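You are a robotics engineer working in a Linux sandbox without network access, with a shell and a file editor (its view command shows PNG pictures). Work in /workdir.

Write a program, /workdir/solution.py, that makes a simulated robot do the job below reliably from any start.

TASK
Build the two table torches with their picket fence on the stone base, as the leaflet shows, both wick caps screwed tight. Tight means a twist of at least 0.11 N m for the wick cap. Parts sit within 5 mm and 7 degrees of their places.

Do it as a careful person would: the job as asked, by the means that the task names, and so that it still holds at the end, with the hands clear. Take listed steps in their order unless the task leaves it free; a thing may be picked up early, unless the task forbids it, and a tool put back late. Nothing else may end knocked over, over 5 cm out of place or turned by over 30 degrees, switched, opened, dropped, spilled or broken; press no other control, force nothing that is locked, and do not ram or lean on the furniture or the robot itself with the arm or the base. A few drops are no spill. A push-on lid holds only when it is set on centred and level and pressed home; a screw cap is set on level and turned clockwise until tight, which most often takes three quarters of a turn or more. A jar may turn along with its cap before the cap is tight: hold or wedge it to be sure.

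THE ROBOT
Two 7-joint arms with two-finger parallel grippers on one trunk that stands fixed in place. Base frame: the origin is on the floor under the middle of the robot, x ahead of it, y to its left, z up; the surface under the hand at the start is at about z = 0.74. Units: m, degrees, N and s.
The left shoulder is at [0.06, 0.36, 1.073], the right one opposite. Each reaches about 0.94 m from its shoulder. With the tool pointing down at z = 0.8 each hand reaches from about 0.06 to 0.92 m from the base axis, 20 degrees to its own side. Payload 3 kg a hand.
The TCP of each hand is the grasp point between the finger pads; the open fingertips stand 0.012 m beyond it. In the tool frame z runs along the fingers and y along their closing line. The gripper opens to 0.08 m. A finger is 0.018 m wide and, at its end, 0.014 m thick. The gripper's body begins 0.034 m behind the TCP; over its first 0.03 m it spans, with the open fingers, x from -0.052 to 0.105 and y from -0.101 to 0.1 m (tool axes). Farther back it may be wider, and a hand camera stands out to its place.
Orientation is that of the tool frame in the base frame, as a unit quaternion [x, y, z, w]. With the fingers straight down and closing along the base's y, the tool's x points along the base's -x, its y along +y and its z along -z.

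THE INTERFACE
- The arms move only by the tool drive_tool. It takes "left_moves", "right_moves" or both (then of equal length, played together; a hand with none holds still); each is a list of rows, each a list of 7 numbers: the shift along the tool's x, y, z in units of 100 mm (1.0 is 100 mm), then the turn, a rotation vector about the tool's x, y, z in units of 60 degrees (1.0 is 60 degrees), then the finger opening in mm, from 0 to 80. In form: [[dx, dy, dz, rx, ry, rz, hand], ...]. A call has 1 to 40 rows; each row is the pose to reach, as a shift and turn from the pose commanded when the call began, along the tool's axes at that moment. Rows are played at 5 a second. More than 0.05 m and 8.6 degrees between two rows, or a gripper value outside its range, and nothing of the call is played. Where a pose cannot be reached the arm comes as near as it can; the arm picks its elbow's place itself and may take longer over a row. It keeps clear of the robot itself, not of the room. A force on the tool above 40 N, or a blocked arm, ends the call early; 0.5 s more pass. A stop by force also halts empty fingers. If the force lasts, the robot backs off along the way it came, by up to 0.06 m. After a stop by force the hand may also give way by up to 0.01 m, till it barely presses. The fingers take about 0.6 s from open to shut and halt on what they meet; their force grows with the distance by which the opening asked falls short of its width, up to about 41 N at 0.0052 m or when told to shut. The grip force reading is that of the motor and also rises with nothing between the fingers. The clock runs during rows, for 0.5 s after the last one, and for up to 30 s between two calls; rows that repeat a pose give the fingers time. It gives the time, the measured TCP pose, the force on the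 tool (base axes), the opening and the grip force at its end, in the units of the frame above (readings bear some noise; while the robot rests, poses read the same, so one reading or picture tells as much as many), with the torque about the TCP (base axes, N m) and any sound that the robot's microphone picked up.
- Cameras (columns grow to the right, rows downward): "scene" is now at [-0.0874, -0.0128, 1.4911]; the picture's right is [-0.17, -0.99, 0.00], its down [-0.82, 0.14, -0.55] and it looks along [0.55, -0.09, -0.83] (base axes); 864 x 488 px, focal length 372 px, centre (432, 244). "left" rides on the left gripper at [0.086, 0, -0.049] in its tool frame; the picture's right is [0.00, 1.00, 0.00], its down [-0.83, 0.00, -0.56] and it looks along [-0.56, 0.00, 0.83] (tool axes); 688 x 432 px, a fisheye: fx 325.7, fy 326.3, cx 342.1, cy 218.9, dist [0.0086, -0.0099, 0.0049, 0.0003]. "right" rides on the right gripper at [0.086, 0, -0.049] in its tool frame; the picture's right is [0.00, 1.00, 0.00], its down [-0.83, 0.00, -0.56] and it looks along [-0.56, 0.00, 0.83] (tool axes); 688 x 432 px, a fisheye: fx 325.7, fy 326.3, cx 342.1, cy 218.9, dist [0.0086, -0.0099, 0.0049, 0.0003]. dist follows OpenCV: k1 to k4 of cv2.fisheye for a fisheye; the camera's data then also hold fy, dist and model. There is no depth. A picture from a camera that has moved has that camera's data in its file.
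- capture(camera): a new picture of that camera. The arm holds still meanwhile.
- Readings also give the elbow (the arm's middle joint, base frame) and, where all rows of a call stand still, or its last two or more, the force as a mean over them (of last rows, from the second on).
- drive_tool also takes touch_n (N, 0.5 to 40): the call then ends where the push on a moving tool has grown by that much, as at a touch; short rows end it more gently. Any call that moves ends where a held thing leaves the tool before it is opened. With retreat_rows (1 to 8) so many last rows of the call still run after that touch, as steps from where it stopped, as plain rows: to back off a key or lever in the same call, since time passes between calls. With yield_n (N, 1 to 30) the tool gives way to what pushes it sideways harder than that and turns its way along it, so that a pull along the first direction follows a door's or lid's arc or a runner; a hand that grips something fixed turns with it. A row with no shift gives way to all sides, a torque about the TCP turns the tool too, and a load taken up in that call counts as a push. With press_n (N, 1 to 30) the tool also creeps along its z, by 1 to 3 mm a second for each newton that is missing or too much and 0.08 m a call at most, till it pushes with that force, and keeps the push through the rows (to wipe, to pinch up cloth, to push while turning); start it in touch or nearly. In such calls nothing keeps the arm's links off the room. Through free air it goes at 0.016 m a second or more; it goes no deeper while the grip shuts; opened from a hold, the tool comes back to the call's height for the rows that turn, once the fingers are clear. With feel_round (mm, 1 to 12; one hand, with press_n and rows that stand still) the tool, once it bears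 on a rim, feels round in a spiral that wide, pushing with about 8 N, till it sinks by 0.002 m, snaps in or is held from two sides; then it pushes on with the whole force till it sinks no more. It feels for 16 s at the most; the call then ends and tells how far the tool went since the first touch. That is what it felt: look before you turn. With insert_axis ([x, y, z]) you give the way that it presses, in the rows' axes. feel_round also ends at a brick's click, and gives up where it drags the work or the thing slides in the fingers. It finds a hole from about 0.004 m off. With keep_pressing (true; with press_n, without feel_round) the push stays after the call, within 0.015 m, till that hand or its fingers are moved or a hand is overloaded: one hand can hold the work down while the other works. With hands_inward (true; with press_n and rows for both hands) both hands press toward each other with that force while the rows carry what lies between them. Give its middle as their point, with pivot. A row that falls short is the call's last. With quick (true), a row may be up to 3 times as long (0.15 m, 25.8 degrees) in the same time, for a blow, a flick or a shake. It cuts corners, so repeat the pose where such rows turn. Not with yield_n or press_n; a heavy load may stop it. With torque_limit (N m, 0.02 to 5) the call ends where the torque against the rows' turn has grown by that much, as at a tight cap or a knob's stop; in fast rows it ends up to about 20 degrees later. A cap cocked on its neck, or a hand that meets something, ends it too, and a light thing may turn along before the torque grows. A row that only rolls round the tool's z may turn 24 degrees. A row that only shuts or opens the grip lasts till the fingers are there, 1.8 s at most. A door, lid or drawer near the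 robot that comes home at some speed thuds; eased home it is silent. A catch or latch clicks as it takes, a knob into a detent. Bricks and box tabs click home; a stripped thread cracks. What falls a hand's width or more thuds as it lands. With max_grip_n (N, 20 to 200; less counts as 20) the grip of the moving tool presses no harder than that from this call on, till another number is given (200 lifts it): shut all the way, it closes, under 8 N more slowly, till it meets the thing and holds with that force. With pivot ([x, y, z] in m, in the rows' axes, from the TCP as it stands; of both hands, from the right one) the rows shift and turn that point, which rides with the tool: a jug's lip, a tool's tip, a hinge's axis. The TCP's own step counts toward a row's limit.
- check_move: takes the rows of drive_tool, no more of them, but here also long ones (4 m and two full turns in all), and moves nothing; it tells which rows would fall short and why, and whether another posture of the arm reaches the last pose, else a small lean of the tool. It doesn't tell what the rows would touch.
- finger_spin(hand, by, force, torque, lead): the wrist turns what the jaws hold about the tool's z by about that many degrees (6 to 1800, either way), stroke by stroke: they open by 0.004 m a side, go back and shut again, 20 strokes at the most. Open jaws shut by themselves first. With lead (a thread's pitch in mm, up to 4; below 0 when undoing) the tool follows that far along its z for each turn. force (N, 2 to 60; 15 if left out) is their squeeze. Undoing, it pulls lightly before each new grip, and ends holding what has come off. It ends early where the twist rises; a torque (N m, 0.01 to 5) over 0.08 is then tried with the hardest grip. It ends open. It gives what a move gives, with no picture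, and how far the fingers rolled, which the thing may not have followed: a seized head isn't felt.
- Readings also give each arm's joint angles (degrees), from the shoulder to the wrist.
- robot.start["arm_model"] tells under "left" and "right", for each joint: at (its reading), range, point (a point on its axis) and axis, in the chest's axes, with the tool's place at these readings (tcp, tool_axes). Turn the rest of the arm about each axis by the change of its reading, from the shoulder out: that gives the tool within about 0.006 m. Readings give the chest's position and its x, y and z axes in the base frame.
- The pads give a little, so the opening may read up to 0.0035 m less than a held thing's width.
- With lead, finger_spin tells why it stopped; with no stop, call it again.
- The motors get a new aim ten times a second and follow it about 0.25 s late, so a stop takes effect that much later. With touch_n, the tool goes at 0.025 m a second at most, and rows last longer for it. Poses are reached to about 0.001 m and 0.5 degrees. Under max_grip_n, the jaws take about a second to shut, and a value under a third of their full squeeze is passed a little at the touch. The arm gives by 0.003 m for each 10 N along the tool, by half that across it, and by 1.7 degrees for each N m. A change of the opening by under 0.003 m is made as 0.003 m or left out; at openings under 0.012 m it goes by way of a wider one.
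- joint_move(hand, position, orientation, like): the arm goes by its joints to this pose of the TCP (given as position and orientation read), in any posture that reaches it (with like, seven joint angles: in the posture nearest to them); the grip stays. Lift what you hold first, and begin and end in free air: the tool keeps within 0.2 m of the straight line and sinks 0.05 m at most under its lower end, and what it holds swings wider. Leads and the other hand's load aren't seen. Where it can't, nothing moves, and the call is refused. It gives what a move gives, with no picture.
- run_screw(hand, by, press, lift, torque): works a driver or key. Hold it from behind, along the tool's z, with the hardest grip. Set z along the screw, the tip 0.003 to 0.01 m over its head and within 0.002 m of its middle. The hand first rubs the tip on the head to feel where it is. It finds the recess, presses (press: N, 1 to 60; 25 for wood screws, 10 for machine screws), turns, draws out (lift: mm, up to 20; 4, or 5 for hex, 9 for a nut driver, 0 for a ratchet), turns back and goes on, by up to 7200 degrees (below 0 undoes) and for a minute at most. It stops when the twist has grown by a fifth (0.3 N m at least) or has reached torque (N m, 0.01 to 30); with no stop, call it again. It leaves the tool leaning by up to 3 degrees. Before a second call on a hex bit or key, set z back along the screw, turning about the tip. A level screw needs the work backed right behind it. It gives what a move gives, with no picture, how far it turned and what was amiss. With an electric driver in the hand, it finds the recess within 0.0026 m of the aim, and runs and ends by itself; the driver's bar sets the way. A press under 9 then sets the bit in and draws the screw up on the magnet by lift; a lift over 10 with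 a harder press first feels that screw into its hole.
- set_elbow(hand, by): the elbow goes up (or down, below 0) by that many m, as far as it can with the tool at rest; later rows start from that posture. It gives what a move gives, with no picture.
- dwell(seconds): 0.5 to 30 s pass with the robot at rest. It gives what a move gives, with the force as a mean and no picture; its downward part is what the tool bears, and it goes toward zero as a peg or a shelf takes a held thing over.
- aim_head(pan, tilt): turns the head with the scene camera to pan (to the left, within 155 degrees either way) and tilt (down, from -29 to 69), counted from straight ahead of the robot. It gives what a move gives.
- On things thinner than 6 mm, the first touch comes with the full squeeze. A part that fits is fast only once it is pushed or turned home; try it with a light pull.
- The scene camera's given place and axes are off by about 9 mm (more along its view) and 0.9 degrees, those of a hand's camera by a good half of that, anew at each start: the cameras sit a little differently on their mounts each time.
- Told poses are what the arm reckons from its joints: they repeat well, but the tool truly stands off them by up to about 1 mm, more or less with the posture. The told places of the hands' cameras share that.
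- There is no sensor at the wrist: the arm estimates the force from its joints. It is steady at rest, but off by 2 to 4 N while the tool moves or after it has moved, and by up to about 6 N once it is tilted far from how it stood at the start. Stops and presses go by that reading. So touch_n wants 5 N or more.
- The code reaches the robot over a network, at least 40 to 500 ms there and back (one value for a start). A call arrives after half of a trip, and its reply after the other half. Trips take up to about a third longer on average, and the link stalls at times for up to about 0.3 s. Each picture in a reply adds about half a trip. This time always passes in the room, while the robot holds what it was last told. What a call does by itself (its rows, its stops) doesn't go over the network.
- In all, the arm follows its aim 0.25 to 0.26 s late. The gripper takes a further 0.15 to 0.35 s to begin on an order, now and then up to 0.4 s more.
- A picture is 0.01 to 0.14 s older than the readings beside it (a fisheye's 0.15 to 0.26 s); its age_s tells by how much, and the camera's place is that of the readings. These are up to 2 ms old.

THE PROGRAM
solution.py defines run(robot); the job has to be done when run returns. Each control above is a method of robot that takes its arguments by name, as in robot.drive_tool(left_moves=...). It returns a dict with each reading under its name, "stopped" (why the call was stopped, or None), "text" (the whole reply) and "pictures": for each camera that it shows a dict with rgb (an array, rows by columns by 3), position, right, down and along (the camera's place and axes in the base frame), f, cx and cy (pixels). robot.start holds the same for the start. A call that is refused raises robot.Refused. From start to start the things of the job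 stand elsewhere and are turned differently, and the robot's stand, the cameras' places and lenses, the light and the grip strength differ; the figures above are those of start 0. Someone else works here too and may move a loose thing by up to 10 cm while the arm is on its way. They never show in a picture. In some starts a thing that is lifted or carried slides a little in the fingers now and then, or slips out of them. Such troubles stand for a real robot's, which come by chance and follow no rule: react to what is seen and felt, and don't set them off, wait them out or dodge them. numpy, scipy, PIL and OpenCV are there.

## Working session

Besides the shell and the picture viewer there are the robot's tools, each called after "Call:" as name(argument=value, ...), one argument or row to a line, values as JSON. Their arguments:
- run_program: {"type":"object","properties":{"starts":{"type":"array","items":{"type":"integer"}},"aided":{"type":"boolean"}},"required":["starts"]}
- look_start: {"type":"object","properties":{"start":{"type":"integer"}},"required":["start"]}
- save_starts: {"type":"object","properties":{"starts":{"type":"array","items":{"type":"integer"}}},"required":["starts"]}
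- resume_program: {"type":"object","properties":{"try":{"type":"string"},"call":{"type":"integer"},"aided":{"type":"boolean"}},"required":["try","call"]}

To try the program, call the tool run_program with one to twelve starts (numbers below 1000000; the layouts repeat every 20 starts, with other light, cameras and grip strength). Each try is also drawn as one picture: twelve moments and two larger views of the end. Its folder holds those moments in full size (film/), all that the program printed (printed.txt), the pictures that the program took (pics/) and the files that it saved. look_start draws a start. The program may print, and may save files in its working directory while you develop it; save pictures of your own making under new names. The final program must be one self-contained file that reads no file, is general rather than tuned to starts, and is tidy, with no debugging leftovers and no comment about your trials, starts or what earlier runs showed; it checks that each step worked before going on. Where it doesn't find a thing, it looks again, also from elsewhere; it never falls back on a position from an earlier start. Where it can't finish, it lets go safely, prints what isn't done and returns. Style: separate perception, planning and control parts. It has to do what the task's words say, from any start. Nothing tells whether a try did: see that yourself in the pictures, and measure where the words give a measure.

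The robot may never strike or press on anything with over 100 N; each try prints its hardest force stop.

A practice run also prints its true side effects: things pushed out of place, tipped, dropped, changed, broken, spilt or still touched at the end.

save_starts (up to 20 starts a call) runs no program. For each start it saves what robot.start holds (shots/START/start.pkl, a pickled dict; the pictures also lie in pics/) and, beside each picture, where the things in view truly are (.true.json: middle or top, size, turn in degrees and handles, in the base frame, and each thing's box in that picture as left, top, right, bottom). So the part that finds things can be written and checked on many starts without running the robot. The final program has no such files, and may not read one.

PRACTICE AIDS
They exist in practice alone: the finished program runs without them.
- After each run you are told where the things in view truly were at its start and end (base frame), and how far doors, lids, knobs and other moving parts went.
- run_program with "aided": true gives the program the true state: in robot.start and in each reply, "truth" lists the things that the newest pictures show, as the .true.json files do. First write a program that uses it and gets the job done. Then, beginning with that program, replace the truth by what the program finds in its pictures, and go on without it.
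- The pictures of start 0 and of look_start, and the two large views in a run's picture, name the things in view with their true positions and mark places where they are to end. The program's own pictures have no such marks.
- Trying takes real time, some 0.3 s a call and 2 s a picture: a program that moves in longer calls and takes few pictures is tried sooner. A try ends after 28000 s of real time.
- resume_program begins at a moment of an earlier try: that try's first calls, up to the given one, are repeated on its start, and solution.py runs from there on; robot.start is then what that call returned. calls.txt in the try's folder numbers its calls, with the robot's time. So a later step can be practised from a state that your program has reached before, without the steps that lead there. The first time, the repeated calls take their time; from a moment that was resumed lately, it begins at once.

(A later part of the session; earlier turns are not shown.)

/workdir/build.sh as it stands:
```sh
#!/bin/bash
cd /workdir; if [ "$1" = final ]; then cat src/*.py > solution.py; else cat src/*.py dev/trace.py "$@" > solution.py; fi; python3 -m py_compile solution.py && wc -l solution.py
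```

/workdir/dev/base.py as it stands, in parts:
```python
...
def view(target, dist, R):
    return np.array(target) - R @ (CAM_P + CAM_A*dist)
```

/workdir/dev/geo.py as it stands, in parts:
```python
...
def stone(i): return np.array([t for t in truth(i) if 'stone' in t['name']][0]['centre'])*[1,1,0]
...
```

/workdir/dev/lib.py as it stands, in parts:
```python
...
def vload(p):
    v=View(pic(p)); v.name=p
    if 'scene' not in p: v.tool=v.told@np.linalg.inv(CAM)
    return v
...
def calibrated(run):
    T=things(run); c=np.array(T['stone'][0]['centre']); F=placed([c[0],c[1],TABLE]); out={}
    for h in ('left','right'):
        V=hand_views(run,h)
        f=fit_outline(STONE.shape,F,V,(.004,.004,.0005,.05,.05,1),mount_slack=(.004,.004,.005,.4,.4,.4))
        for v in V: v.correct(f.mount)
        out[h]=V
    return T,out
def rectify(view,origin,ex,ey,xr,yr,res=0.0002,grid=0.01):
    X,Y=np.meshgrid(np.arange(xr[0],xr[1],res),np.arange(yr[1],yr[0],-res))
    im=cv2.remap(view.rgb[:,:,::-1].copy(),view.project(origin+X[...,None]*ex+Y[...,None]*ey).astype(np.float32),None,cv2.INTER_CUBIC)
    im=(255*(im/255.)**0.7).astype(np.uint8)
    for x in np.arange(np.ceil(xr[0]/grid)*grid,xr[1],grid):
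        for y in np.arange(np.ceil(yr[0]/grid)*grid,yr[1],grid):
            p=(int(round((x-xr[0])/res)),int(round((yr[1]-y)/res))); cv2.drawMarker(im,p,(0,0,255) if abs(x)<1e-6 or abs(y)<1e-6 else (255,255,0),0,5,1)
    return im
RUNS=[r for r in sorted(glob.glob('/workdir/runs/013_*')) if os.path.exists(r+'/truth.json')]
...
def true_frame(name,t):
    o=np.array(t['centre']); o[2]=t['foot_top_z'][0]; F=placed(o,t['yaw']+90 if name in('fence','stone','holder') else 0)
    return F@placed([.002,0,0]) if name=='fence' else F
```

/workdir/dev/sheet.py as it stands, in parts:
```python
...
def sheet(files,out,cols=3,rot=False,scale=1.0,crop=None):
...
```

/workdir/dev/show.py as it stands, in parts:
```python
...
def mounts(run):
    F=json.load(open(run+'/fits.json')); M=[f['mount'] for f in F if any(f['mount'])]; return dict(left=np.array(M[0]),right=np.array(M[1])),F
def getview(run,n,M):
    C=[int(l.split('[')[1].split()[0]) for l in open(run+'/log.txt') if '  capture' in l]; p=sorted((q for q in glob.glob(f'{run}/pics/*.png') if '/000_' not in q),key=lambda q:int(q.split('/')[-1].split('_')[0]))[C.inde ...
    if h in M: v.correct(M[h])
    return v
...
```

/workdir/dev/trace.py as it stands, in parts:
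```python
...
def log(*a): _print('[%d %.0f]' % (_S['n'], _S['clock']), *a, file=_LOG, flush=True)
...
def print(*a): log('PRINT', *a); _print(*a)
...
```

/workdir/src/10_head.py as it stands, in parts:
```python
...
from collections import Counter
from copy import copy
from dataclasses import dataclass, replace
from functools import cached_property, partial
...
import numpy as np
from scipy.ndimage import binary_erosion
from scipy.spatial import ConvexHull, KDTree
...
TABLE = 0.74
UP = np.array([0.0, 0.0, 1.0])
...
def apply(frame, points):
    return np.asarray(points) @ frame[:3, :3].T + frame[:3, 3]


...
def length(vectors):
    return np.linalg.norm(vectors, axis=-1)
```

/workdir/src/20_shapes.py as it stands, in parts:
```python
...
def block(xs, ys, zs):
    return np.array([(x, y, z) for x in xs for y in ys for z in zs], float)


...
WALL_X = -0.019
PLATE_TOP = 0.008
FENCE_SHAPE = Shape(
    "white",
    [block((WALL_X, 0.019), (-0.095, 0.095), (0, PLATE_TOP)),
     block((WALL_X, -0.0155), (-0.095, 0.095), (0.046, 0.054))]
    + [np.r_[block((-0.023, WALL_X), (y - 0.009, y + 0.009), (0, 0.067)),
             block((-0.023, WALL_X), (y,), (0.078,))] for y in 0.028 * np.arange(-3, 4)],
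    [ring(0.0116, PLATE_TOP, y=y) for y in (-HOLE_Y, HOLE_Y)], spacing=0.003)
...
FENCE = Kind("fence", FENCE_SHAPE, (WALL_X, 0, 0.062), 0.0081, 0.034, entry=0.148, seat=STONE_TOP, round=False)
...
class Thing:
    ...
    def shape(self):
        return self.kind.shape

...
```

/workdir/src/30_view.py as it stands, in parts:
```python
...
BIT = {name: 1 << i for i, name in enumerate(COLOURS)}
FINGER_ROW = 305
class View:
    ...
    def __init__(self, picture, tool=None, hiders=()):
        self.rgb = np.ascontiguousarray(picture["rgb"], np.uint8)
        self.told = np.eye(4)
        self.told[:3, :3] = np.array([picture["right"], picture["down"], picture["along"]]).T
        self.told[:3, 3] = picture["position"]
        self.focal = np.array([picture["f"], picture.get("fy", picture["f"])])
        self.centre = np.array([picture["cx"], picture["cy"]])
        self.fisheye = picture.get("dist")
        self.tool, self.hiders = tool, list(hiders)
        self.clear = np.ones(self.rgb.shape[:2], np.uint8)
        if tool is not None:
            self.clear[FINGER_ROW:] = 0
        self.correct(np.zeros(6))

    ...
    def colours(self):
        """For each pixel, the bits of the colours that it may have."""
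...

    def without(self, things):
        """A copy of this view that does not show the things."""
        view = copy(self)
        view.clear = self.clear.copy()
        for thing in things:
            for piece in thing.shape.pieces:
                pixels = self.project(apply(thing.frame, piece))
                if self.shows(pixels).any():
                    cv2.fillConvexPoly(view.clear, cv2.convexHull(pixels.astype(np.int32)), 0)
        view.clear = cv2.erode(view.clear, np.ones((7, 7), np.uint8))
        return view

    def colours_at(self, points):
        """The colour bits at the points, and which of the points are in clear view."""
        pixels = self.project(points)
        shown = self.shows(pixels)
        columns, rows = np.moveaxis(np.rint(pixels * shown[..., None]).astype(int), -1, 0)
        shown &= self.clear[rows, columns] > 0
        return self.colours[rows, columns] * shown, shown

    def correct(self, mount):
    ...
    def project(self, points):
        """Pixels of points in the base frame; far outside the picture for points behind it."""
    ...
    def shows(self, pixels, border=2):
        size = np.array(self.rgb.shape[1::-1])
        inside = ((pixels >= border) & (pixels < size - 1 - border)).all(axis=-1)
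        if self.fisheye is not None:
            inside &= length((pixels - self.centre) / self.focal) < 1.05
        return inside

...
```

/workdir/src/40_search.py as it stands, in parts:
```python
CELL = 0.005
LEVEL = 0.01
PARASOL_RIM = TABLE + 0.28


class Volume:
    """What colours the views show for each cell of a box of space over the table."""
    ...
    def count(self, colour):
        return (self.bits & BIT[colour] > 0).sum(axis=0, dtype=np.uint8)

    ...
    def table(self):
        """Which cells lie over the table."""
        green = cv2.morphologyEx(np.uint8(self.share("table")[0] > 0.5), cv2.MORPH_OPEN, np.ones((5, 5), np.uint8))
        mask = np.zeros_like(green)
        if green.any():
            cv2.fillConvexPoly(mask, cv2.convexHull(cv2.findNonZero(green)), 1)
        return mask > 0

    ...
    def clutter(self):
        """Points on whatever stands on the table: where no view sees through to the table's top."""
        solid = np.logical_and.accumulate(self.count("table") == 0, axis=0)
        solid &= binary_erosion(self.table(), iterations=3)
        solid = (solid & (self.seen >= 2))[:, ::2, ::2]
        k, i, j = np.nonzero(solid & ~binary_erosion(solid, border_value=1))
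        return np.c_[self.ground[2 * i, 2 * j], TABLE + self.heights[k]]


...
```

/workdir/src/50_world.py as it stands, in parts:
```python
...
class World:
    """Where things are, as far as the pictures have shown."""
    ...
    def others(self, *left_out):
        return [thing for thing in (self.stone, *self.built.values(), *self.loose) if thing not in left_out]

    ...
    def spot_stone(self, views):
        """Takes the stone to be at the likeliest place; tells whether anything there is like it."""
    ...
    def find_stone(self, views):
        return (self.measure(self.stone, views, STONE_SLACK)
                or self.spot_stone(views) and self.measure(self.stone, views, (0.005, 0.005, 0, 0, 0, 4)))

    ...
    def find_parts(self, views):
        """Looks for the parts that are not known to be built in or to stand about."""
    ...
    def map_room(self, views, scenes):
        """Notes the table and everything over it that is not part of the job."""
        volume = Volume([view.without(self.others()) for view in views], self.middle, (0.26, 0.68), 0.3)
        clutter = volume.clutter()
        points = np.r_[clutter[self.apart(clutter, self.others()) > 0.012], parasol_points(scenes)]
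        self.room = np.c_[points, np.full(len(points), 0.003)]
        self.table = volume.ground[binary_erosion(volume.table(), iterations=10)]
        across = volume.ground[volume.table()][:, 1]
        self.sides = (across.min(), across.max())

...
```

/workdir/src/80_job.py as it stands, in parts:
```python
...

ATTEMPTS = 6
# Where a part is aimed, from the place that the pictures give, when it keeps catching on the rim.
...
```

View /workdir/view/a.png

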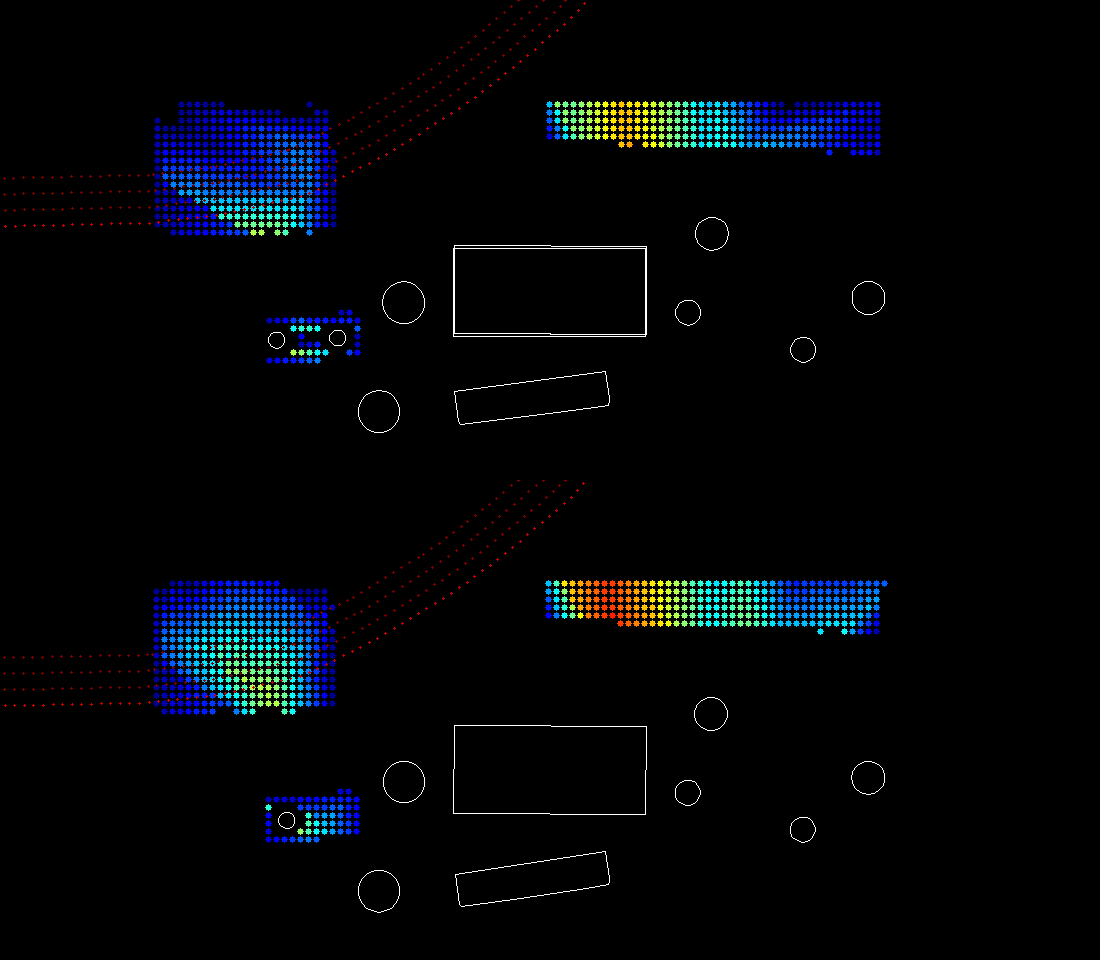

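View /workdir/view/b.png

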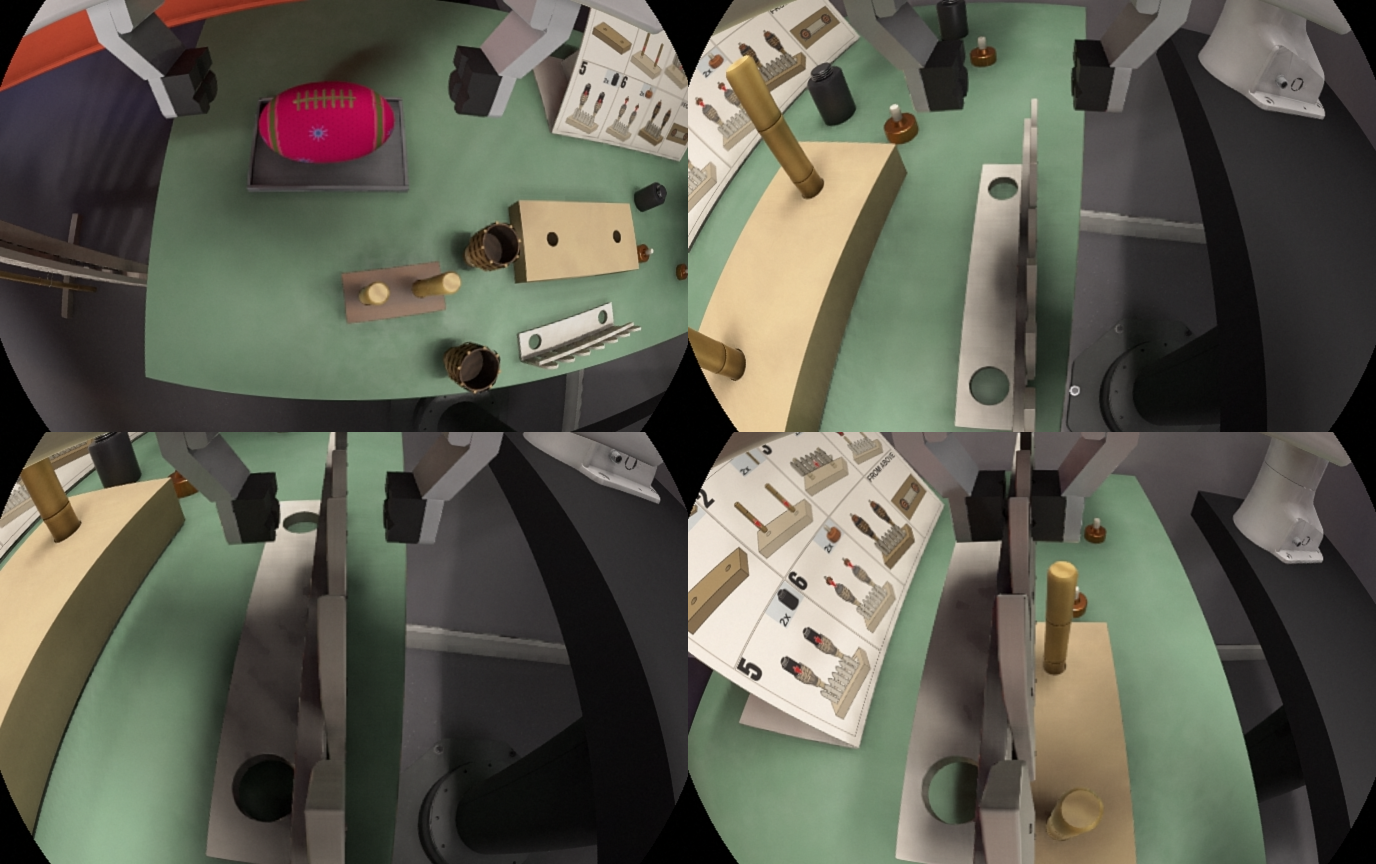

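```bash
cd /workdir; python3 - <<'E'
def sub(f,a,b):
    s=open(f).read(); assert s.count(a)==1,(f,a,s.count(a)); open(f,'w').write(s.replace(a,b))
s=open('src/30_view.py').read()
a=s.index('    def without(self'); b=s.index('    def colours_at')
s=s[:a]+s[b:]
s=s.replace('''        self.clear = np.ones(self.rgb.shape[:2], np.uint8)
        if tool is not None:
            self.clear[FINGER_ROW:] = 0
''','').replace('''        shown &= self.clear[rows, columns] > 0
        return self.colours[rows, columns] * shown, shown
''','''        bits = self.colours[rows, columns] * shown
        if self.tool is not None:
            bits[rows >= FINGER_ROW] &= BIT["table"]
            shown &= (rows < FINGER_ROW) | (bits > 0)
        return bits, shown
''')
open('src/30_view.py','w').write(s)
sub('src/10_head.py','from copy import copy\n','')
sub('src/10_head.py','import binary_erosion','import binary_erosion, binary_opening')
sub('src/40_search.py','''        solid &= binary_erosion(self.table(), iterations=3)
        solid = (solid & (self.seen >= 2))[:, ::2, ::2]
''','''        solid &= binary_erosion(self.table(), iterations=3) & (self.seen[0] >= 2)
        solid = solid[:, ::2, ::2]
        solid[LOW_LEVELS:] = binary_opening(solid[LOW_LEVELS:], np.ones((1, 5, 5)))
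''')
sub('src/40_search.py','''sees through to the table's top."""''','''sees through to the table's top.

        Thin columns are left out: they are gaps between things into which no view reached.
        """''')
sub('src/40_search.py','LEVEL = 0.01\n','LEVEL = 0.01\nLOW_LEVELS = 4\n')
sub('src/50_world.py','Volume([view.without(self.others()) for view in views], self.middle, (0.26, 0.68), 0.3)','Volume(views, self.middle + (0.04, 0), (0.3, 0.68), 0.28)')
E
cd dev; cat > t_room.py <<'E'
from show import *
def plot(w):
    P=w.room; c=w.stone.place; im=np.zeros((330,750,3),np.uint8); px=lambda p:(int(385-(p[1]-c[1])*560),int(205-(p[0]-c[0])*560))
    for p in P[np.argsort(P[:,2])]: cv2.circle(im,px(p),2 if p[2]<1.0199 else 0,cv2.applyColorMap(np.uint8([[min(255,(p[2]-TABLE)/.3*255)]]),cv2.COLORMAP_JET)[0,0].tolist(),-1)
    for t in w.others(): cv2.polylines(im,[cv2.convexHull(np.array([px(p) for p in apply(t.frame,t.shape.corners)]))],True,(255,255,255),1)
    return im
def world(V,scenes,c):
    w=World(); w.middle=np.array(c[:2]); assert w.spot_stone(V) and w.find_stone(V); w.find_parts(V); w.map_room(V,scenes); print([t.kind.name for t in w.loose],w.sides-w.middle[1]); return w
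if __name__=='__main__':
    IM=[]; run='/workdir/runs/015_start10'; M,F=mounts(run); C=[int(l.split('[')[1].split()[0]) for l in open(run+'/log.txt') if '  capture' in l]
    sc=[vload(p) for p in glob.glob(run+'/pics/*scene.png')]
    for lo,hi in ((6,28),(52,74)): IM.append(plot(world([getview(run,n,M) for n in C if lo<=n<=hi],sc,(.494,.04))))
    for r in RUNS[:6]:
        T,Vs=calibrated(r); IM.append(plot(world(Vs['left']+Vs['right'],[vload(p) for p in glob.glob(r+'/pics/*scene.png')],T['stone'][0]['centre'])))
    sheet(IM,'../view/a.png',cols=2)
E
python3 t_room.py
```

```text
['cane', 'cane', 'fence', 'basket', 'basket', 'canister', 'canister', 'cap', 'cap'] [-0.565  0.625]
['cane', 'fence', 'basket', 'basket', 'canister', 'canister', 'cap', 'cap'] [-0.565  0.625]
['cane', 'cane', 'fence', 'basket', 'basket', 'canister', 'canister', 'cap', 'cap'] [-0.55   0.635]
['cane', 'cane', 'fence', 'basket', 'basket', 'canister', 'canister', 'cap', 'cap'] [-0.555  0.63 ]
['cane', 'cane', 'fence', 'basket', 'basket', 'canister', 'canister', 'cap', 'cap'] [-0.555  0.635]
['cane', 'cane', 'fence', 'basket', 'basket', 'canister', 'canister', 'cap', 'cap'] [-0.55   0.635]
['cane', 'cane', 'fence', 'basket', 'basket', 'canister', 'canister', 'cap', 'cap'] [-0.555  0.635]
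['cane', 'cane', 'fence', 'basket', 'basket', 'canister', 'canister', 'cap', 'cap'] [-0.55   0.635]
```

View /workdir/view/a.png

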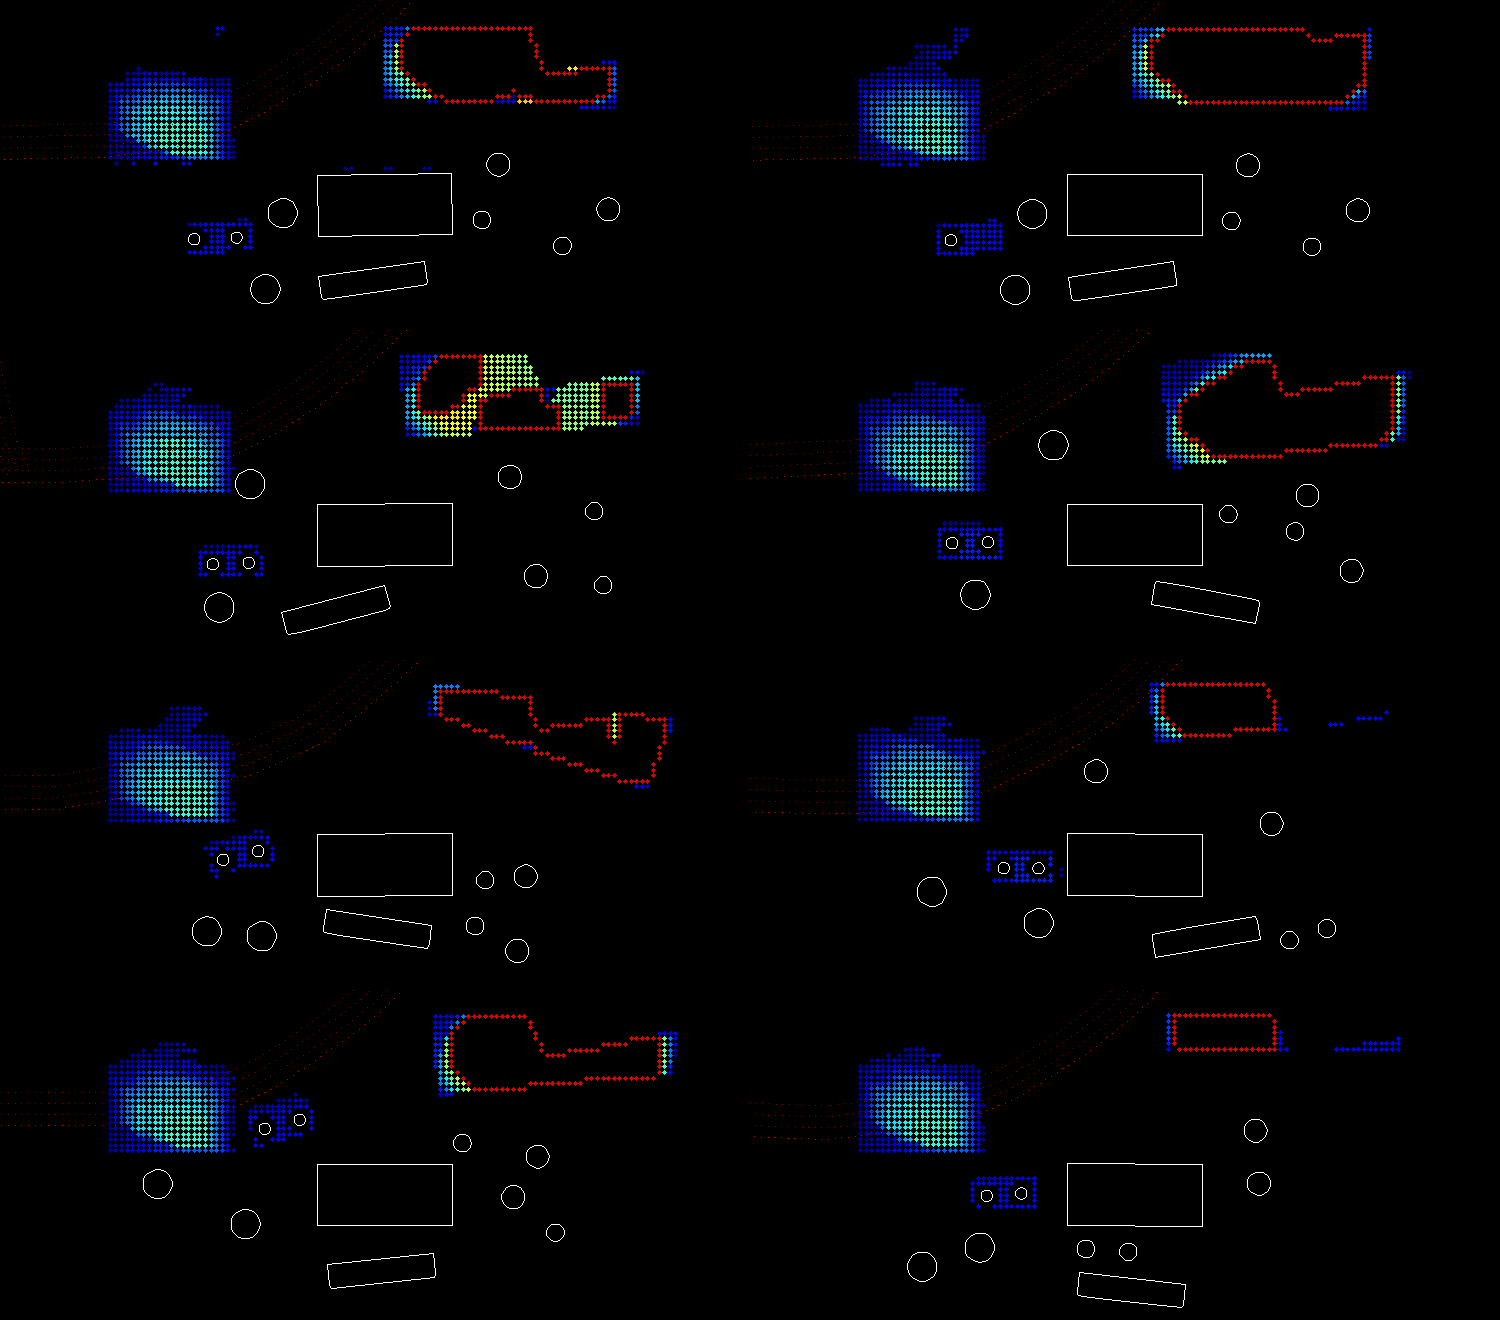

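```bash
cd /workdir; python3 - <<'E'
def sub(f,a,b):
    s=open(f).read(); assert s.count(a)==1,(f,a,s.count(a)); open(f,'w').write(s.replace(a,b))
sub('src/40_search.py',"solid &= binary_erosion(self.table(), iterations=3) & (self.seen[0] >= 2)","solid &= np.logical_or.accumulate(binary_erosion(self.table(), iterations=3)) & (self.seen[0] >= 2)")
E
cd dev; cat > t_f.py <<'E'
from show import *
L=[]
for r in RUNS:
    T,Vs=calibrated(r); V=Vs['left']+Vs['right']; F=true_frame('fence',T['fence'][0])
    for v in V:
        e=apply(np.linalg.inv(F),v.eye)-[-.02,0,.04]; px=v.project(apply(F,FENCE.shape.corners))
        if v.shows(px).all() and px[:,1].max()<330: L.append((e[0]/length(e)**2,v,F,e))
L.sort(key=lambda x:x[0]); ims=[]
for s,v,F,e in L[:2]+L[-2:]:
    print(v.name,e); x=-.023 if s<0 else -.019
    ims.append(rectify(v,apply(F,[x,0,0]),F[:3,1],UP,(-.105,.105),(-.01,.09),res=.00028))
sheet(ims,'../view/a.png',cols=2)
E
python3 t_f.py
```

```text
/workdir/runs/013_start18/pics/024_left.png [-0.0396  0.0178  0.2331]
/workdir/runs/013_start18/pics/016_left.png [-0.1438  0.2954  0.3239]
/workdir/runs/013_start0/pics/021_left.png [0.1142 0.0681 0.2682]
/workdir/runs/013_start17/pics/011_right.png [ 0.0892 -0.0784  0.2343]
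```

View /workdir/view/a.png

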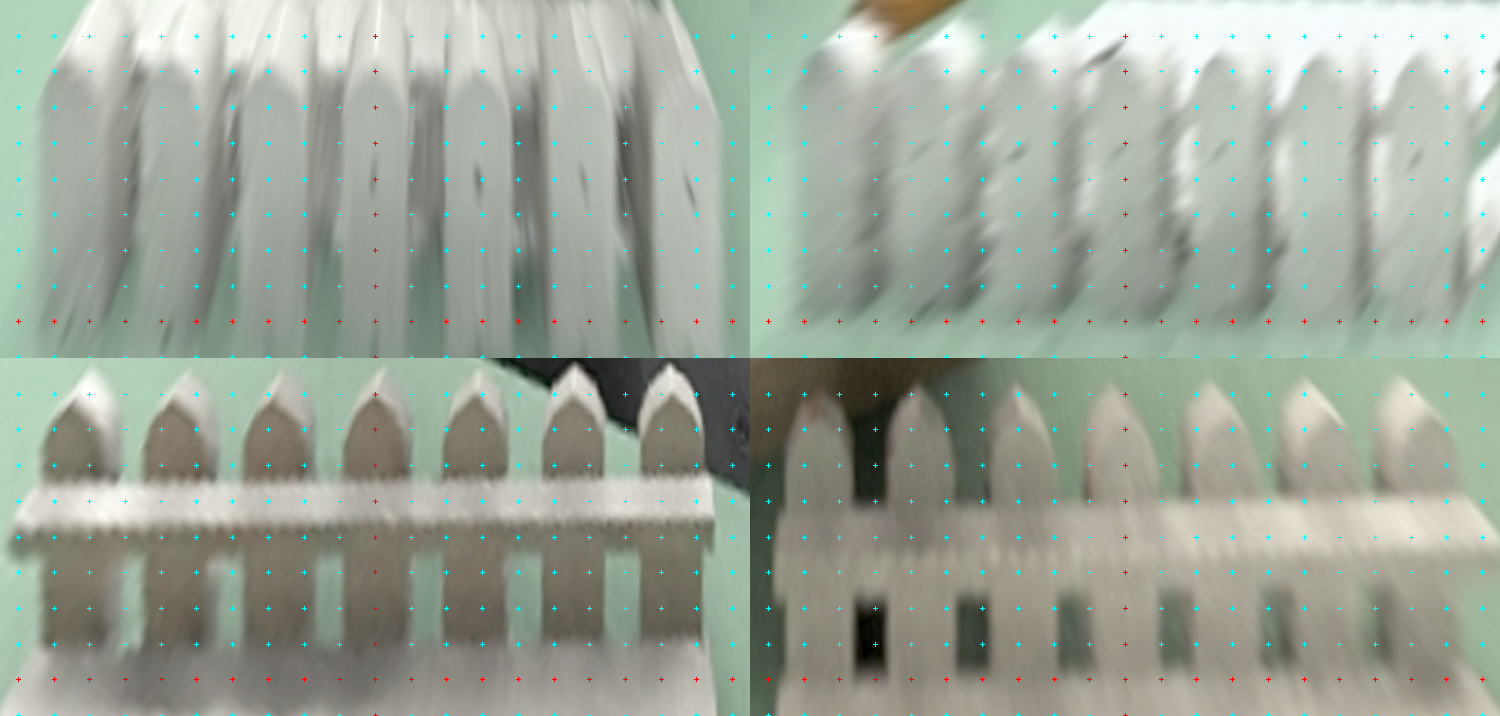

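```bash
cd /workdir; python3 - <<'E'
def sub(f,a,b):
    s=open(f).read(); assert s.count(a)==1,(f,a,s.count(a)); open(f,'w').write(s.replace(a,b))
sub('src/20_shapes.py','''    + [np.r_[block((-0.023, WALL_X), (y - 0.009, y + 0.009), (0, 0.067)),
             block((-0.023, WALL_X), (y,), (0.078,))] for y in 0.028 * np.arange(-3, 4)],''','''    + [np.concatenate([block((-0.023, WALL_X), (y - half, y + half), (z,)) for half, z in PICKET])
       for y in 0.028 * np.arange(-3, 4)],''')
sub('src/20_shapes.py','PLATE_TOP = 0.008\n','PLATE_TOP = 0.008\nPICKET = ((0.009, 0), (0.009, 0.064), (0.006, 0.072), (0, 0.078))\n')
sub('src/20_shapes.py','(0.046, 0.054)','(0.047, 0.055)')
sub('src/80_job.py','ATTEMPTS = 6','ATTEMPTS = 3')
E
./build.sh; cat > dev/lg.sh <<'E'
#!/bin/bash
# lg.sh run [pattern]
grep -E "${2:-PRINT|REFUSED|Traceback|Error|# insert|END|leant}" /workdir/runs/$1/log.txt | sed 's/stopped in row \([0-9]*\) ([a-z]* hand):/stop\1/; s/the force on the tool changed by as much as was asked/touch/; s/  */ /g' | cut -c1-${3:-170}
E
chmod +x dev/lg.sh
```

```text
1479 solution.py
```

Call:
run_program(
  starts=[10,3,18],
  aided=true,
)

```text
start 10: the program ran to its end; ended at 706 s after 369 calls; force stops 0; side effects: none; picture: runs/016_start10/film.png
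truly, at the start (base frame, m): small picket fence middle [0.365, 0.051, 0.779], turned -83.0 degrees; bamboo cane middle [0.436, 0.358, 0.816], turned -83.0 degrees; torch basket middle [0.486, 0.212, 0.784], turned 98.0 degrees; torch canister middle [0.492, -0.368, 0.773], turned 122.0 degrees; bamboo cane middle [0.444, 0.294, 0.816], turned -83.0 degrees; torch basket middle [0.351, 0.243, 0.784], turned -12.0 degrees; torch canister middle [0.571, -0.171, 0.773], turned -79.0 degrees; wick cap middle [0.472, -0.141, 0.756], turned 149.0 degrees; wick cap middle [0.426, -0.286, 0.756], turned -84.0 degrees; leaflet middle [0.776, -0.177, 0.873], turned -92.0 degrees; pink rugby ball middle [0.65, 0.41, 0.796], turned -87.0 degrees; cane holder middle [0.44, 0.326, 0.755], turned -83.0 degrees; torch base stone middle [0.5, 0.03, 0.758], turned -90.0 degrees
truly, at the end (base frame, m): small picket fence middle [0.498, 0.03, 0.815], turned -90.0 degrees; bamboo cane middle [0.499, 0.1, 0.818], turned -34.0 degrees; torch basket middle [0.499, 0.099, 0.91], turned 143.0 degrees; torch canister middle [0.501, -0.04, 0.944], turned 62.0 degrees; bamboo cane middle [0.5, -0.04, 0.818], turned -81.0 degrees; torch basket middle [0.5, -0.04, 0.91], turned -27.0 degrees; torch canister middle [0.5, 0.1, 0.944], turned -79.0 degrees; wick cap middle [0.472, -0.141, 0.756], turned 149.0 degrees; wick cap middle [0.488, 0.099, 0.988], turned -84.0 degrees; pink rugby ball middle [0.65, 0.41, 0.796], turned -87.0 degrees; cane holder middle [0.44, 0.326, 0.755], turned -83.0 degrees; leaflet middle [0.776, -0.177, 0.873], turned -92.0 degrees
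Trying to fit the left cane: the cane is no longer where it was.
Trying to fit the picket fence: the hand met something on its way to the fence.
Trying to fit the left basket: the basket is no longer where it was.
Trying to fit the left cap: the cap is not seen on its seat.
Trying to tighten the left cap: the canister is not seen clearly.
Trying to tighten the left cap: the canister is not seen clearly.
Trying to tighten the left cap: the canister is not seen clearly.
Not done: tighten the left cap, fit the right cap, tighten the right cap.

start 3: the program ran to its end; ended at 290 s after 165 calls; force stops 0; side effects: none; picture: runs/016_start3/film.png
truly, at the start (base frame, m): small picket fence middle [0.38, 0.001, 0.779], turned 84.0 degrees; bamboo cane middle [0.507, 0.246, 0.816], turned -71.0 degrees; torch basket middle [0.396, 0.181, 0.784], turned -142.0 degrees; torch canister middle [0.484, -0.308, 0.773], turned 120.0 degrees; bamboo cane middle [0.527, 0.185, 0.816], turned -71.0 degrees; torch basket middle [0.394, 0.297, 0.784], turned -5.0 degrees; torch canister middle [0.389, -0.215, 0.773], turned -81.0 degrees; wick cap middle [0.474, -0.402, 0.756], turned -50.0 degrees; wick cap middle [0.316, -0.344, 0.756], turned -144.0 degrees; leaflet middle [0.833, -0.289, 0.873], turned -78.0 degrees; cane holder middle [0.517, 0.216, 0.755], turned -71.0 degrees; pink rugby ball middle [0.65, 0.36, 0.796], turned -87.0 degrees; torch base stone middle [0.5, -0.02, 0.758], turned -90.0 degrees
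truly, at the end (base frame, m): small picket fence middle [0.431, -0.019, 0.797], turned -90.0 degrees; bamboo cane middle [0.5, 0.05, 0.818], turned -56.0 degrees; torch basket middle [0.396, 0.181, 0.784], turned -142.0 degrees; torch canister middle [0.484, -0.308, 0.773], turned 120.0 degrees; bamboo cane middle [0.5, -0.09, 0.818], turned -71.0 degrees; torch basket middle [0.394, 0.297, 0.784], turned -5.0 degrees; torch canister middle [0.389, -0.215, 0.773], turned -81.0 degrees; wick cap middle [0.474, -0.402, 0.756], turned -50.0 degrees; wick cap middle [0.316, -0.344, 0.756], turned -144.0 degrees; pink rugby ball middle [0.65, 0.36, 0.796], turned -87.0 degrees; cane holder middle [0.517, 0.216, 0.755], turned -71.0 degrees; leaflet middle [0.833, -0.289, 0.873], turned -78.0 degrees
Trying to fit the picket fence: the fence is no longer in the fingers.
Trying to fit the picket fence: no fence is to be seen.
Trying to fit the picket fence: no fence is to be seen.
Not done: fit the picket fence, fit the left basket, fit the right basket, fit the left canister, fit the right canister, fit the left cap, tighten the left cap, fit the right cap, tighten the right cap.

start 18: the program ran to its end; ended at 316 s after 165 calls; force stops 0; side effects: none; picture: runs/016_start18/film.png
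truly, at the start (base frame, m): small picket fence middle [0.637, -0.007, 0.779], turned -99.0 degrees; bamboo cane middle [0.76, 0.267, 0.816], turned -76.0 degrees; torch basket middle [0.624, 0.199, 0.784], turned 130.0 degrees; torch canister middle [0.73, -0.271, 0.773], turned 24.0 degrees; bamboo cane middle [0.775, 0.205, 0.816], turned -76.0 degrees; torch basket middle [0.632, 0.297, 0.784], turned 2.0 degrees; torch canister middle [0.596, -0.256, 0.773], turned -98.0 degrees; wick cap middle [0.723, -0.199, 0.756], turned 39.0 degrees; wick cap middle [0.642, -0.181, 0.756], turned 178.0 degrees; torch base stone middle [0.75, -0.02, 0.758], turned -90.0 degrees; cane holder middle [0.768, 0.236, 0.755], turned -76.0 degrees
truly, at the end (base frame, m): small picket fence middle [0.752, -0.019, 0.927], turned -89.0 degrees; bamboo cane middle [0.75, -0.09, 0.818], turned -77.0 degrees; torch basket middle [0.624, 0.199, 0.784], turned 130.0 degrees; torch canister middle [0.73, -0.271, 0.773], turned 24.0 degrees; bamboo cane middle [0.75, 0.049, 0.818], turned -32.0 degrees; torch basket middle [0.632, 0.297, 0.784], turned 2.0 degrees; torch canister middle [0.596, -0.256, 0.773], turned -98.0 degrees; wick cap middle [0.723, -0.199, 0.756], turned 39.0 degrees; wick cap middle [0.642, -0.181, 0.756], turned 178.0 degrees; cane holder middle [0.768, 0.236, 0.755], turned -76.0 degrees
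Trying to fit the picket fence: the fence is no longer in the fingers.
Trying to fit the picket fence: no fence is to be seen.
Trying to fit the picket fence: no fence is to be seen.
Not done: fit the picket fence, fit the left basket, fit the right basket, fit the left canister, fit the right canister, fit the left cap, tighten the left cap, fit the right cap, tighten the right cap.
```

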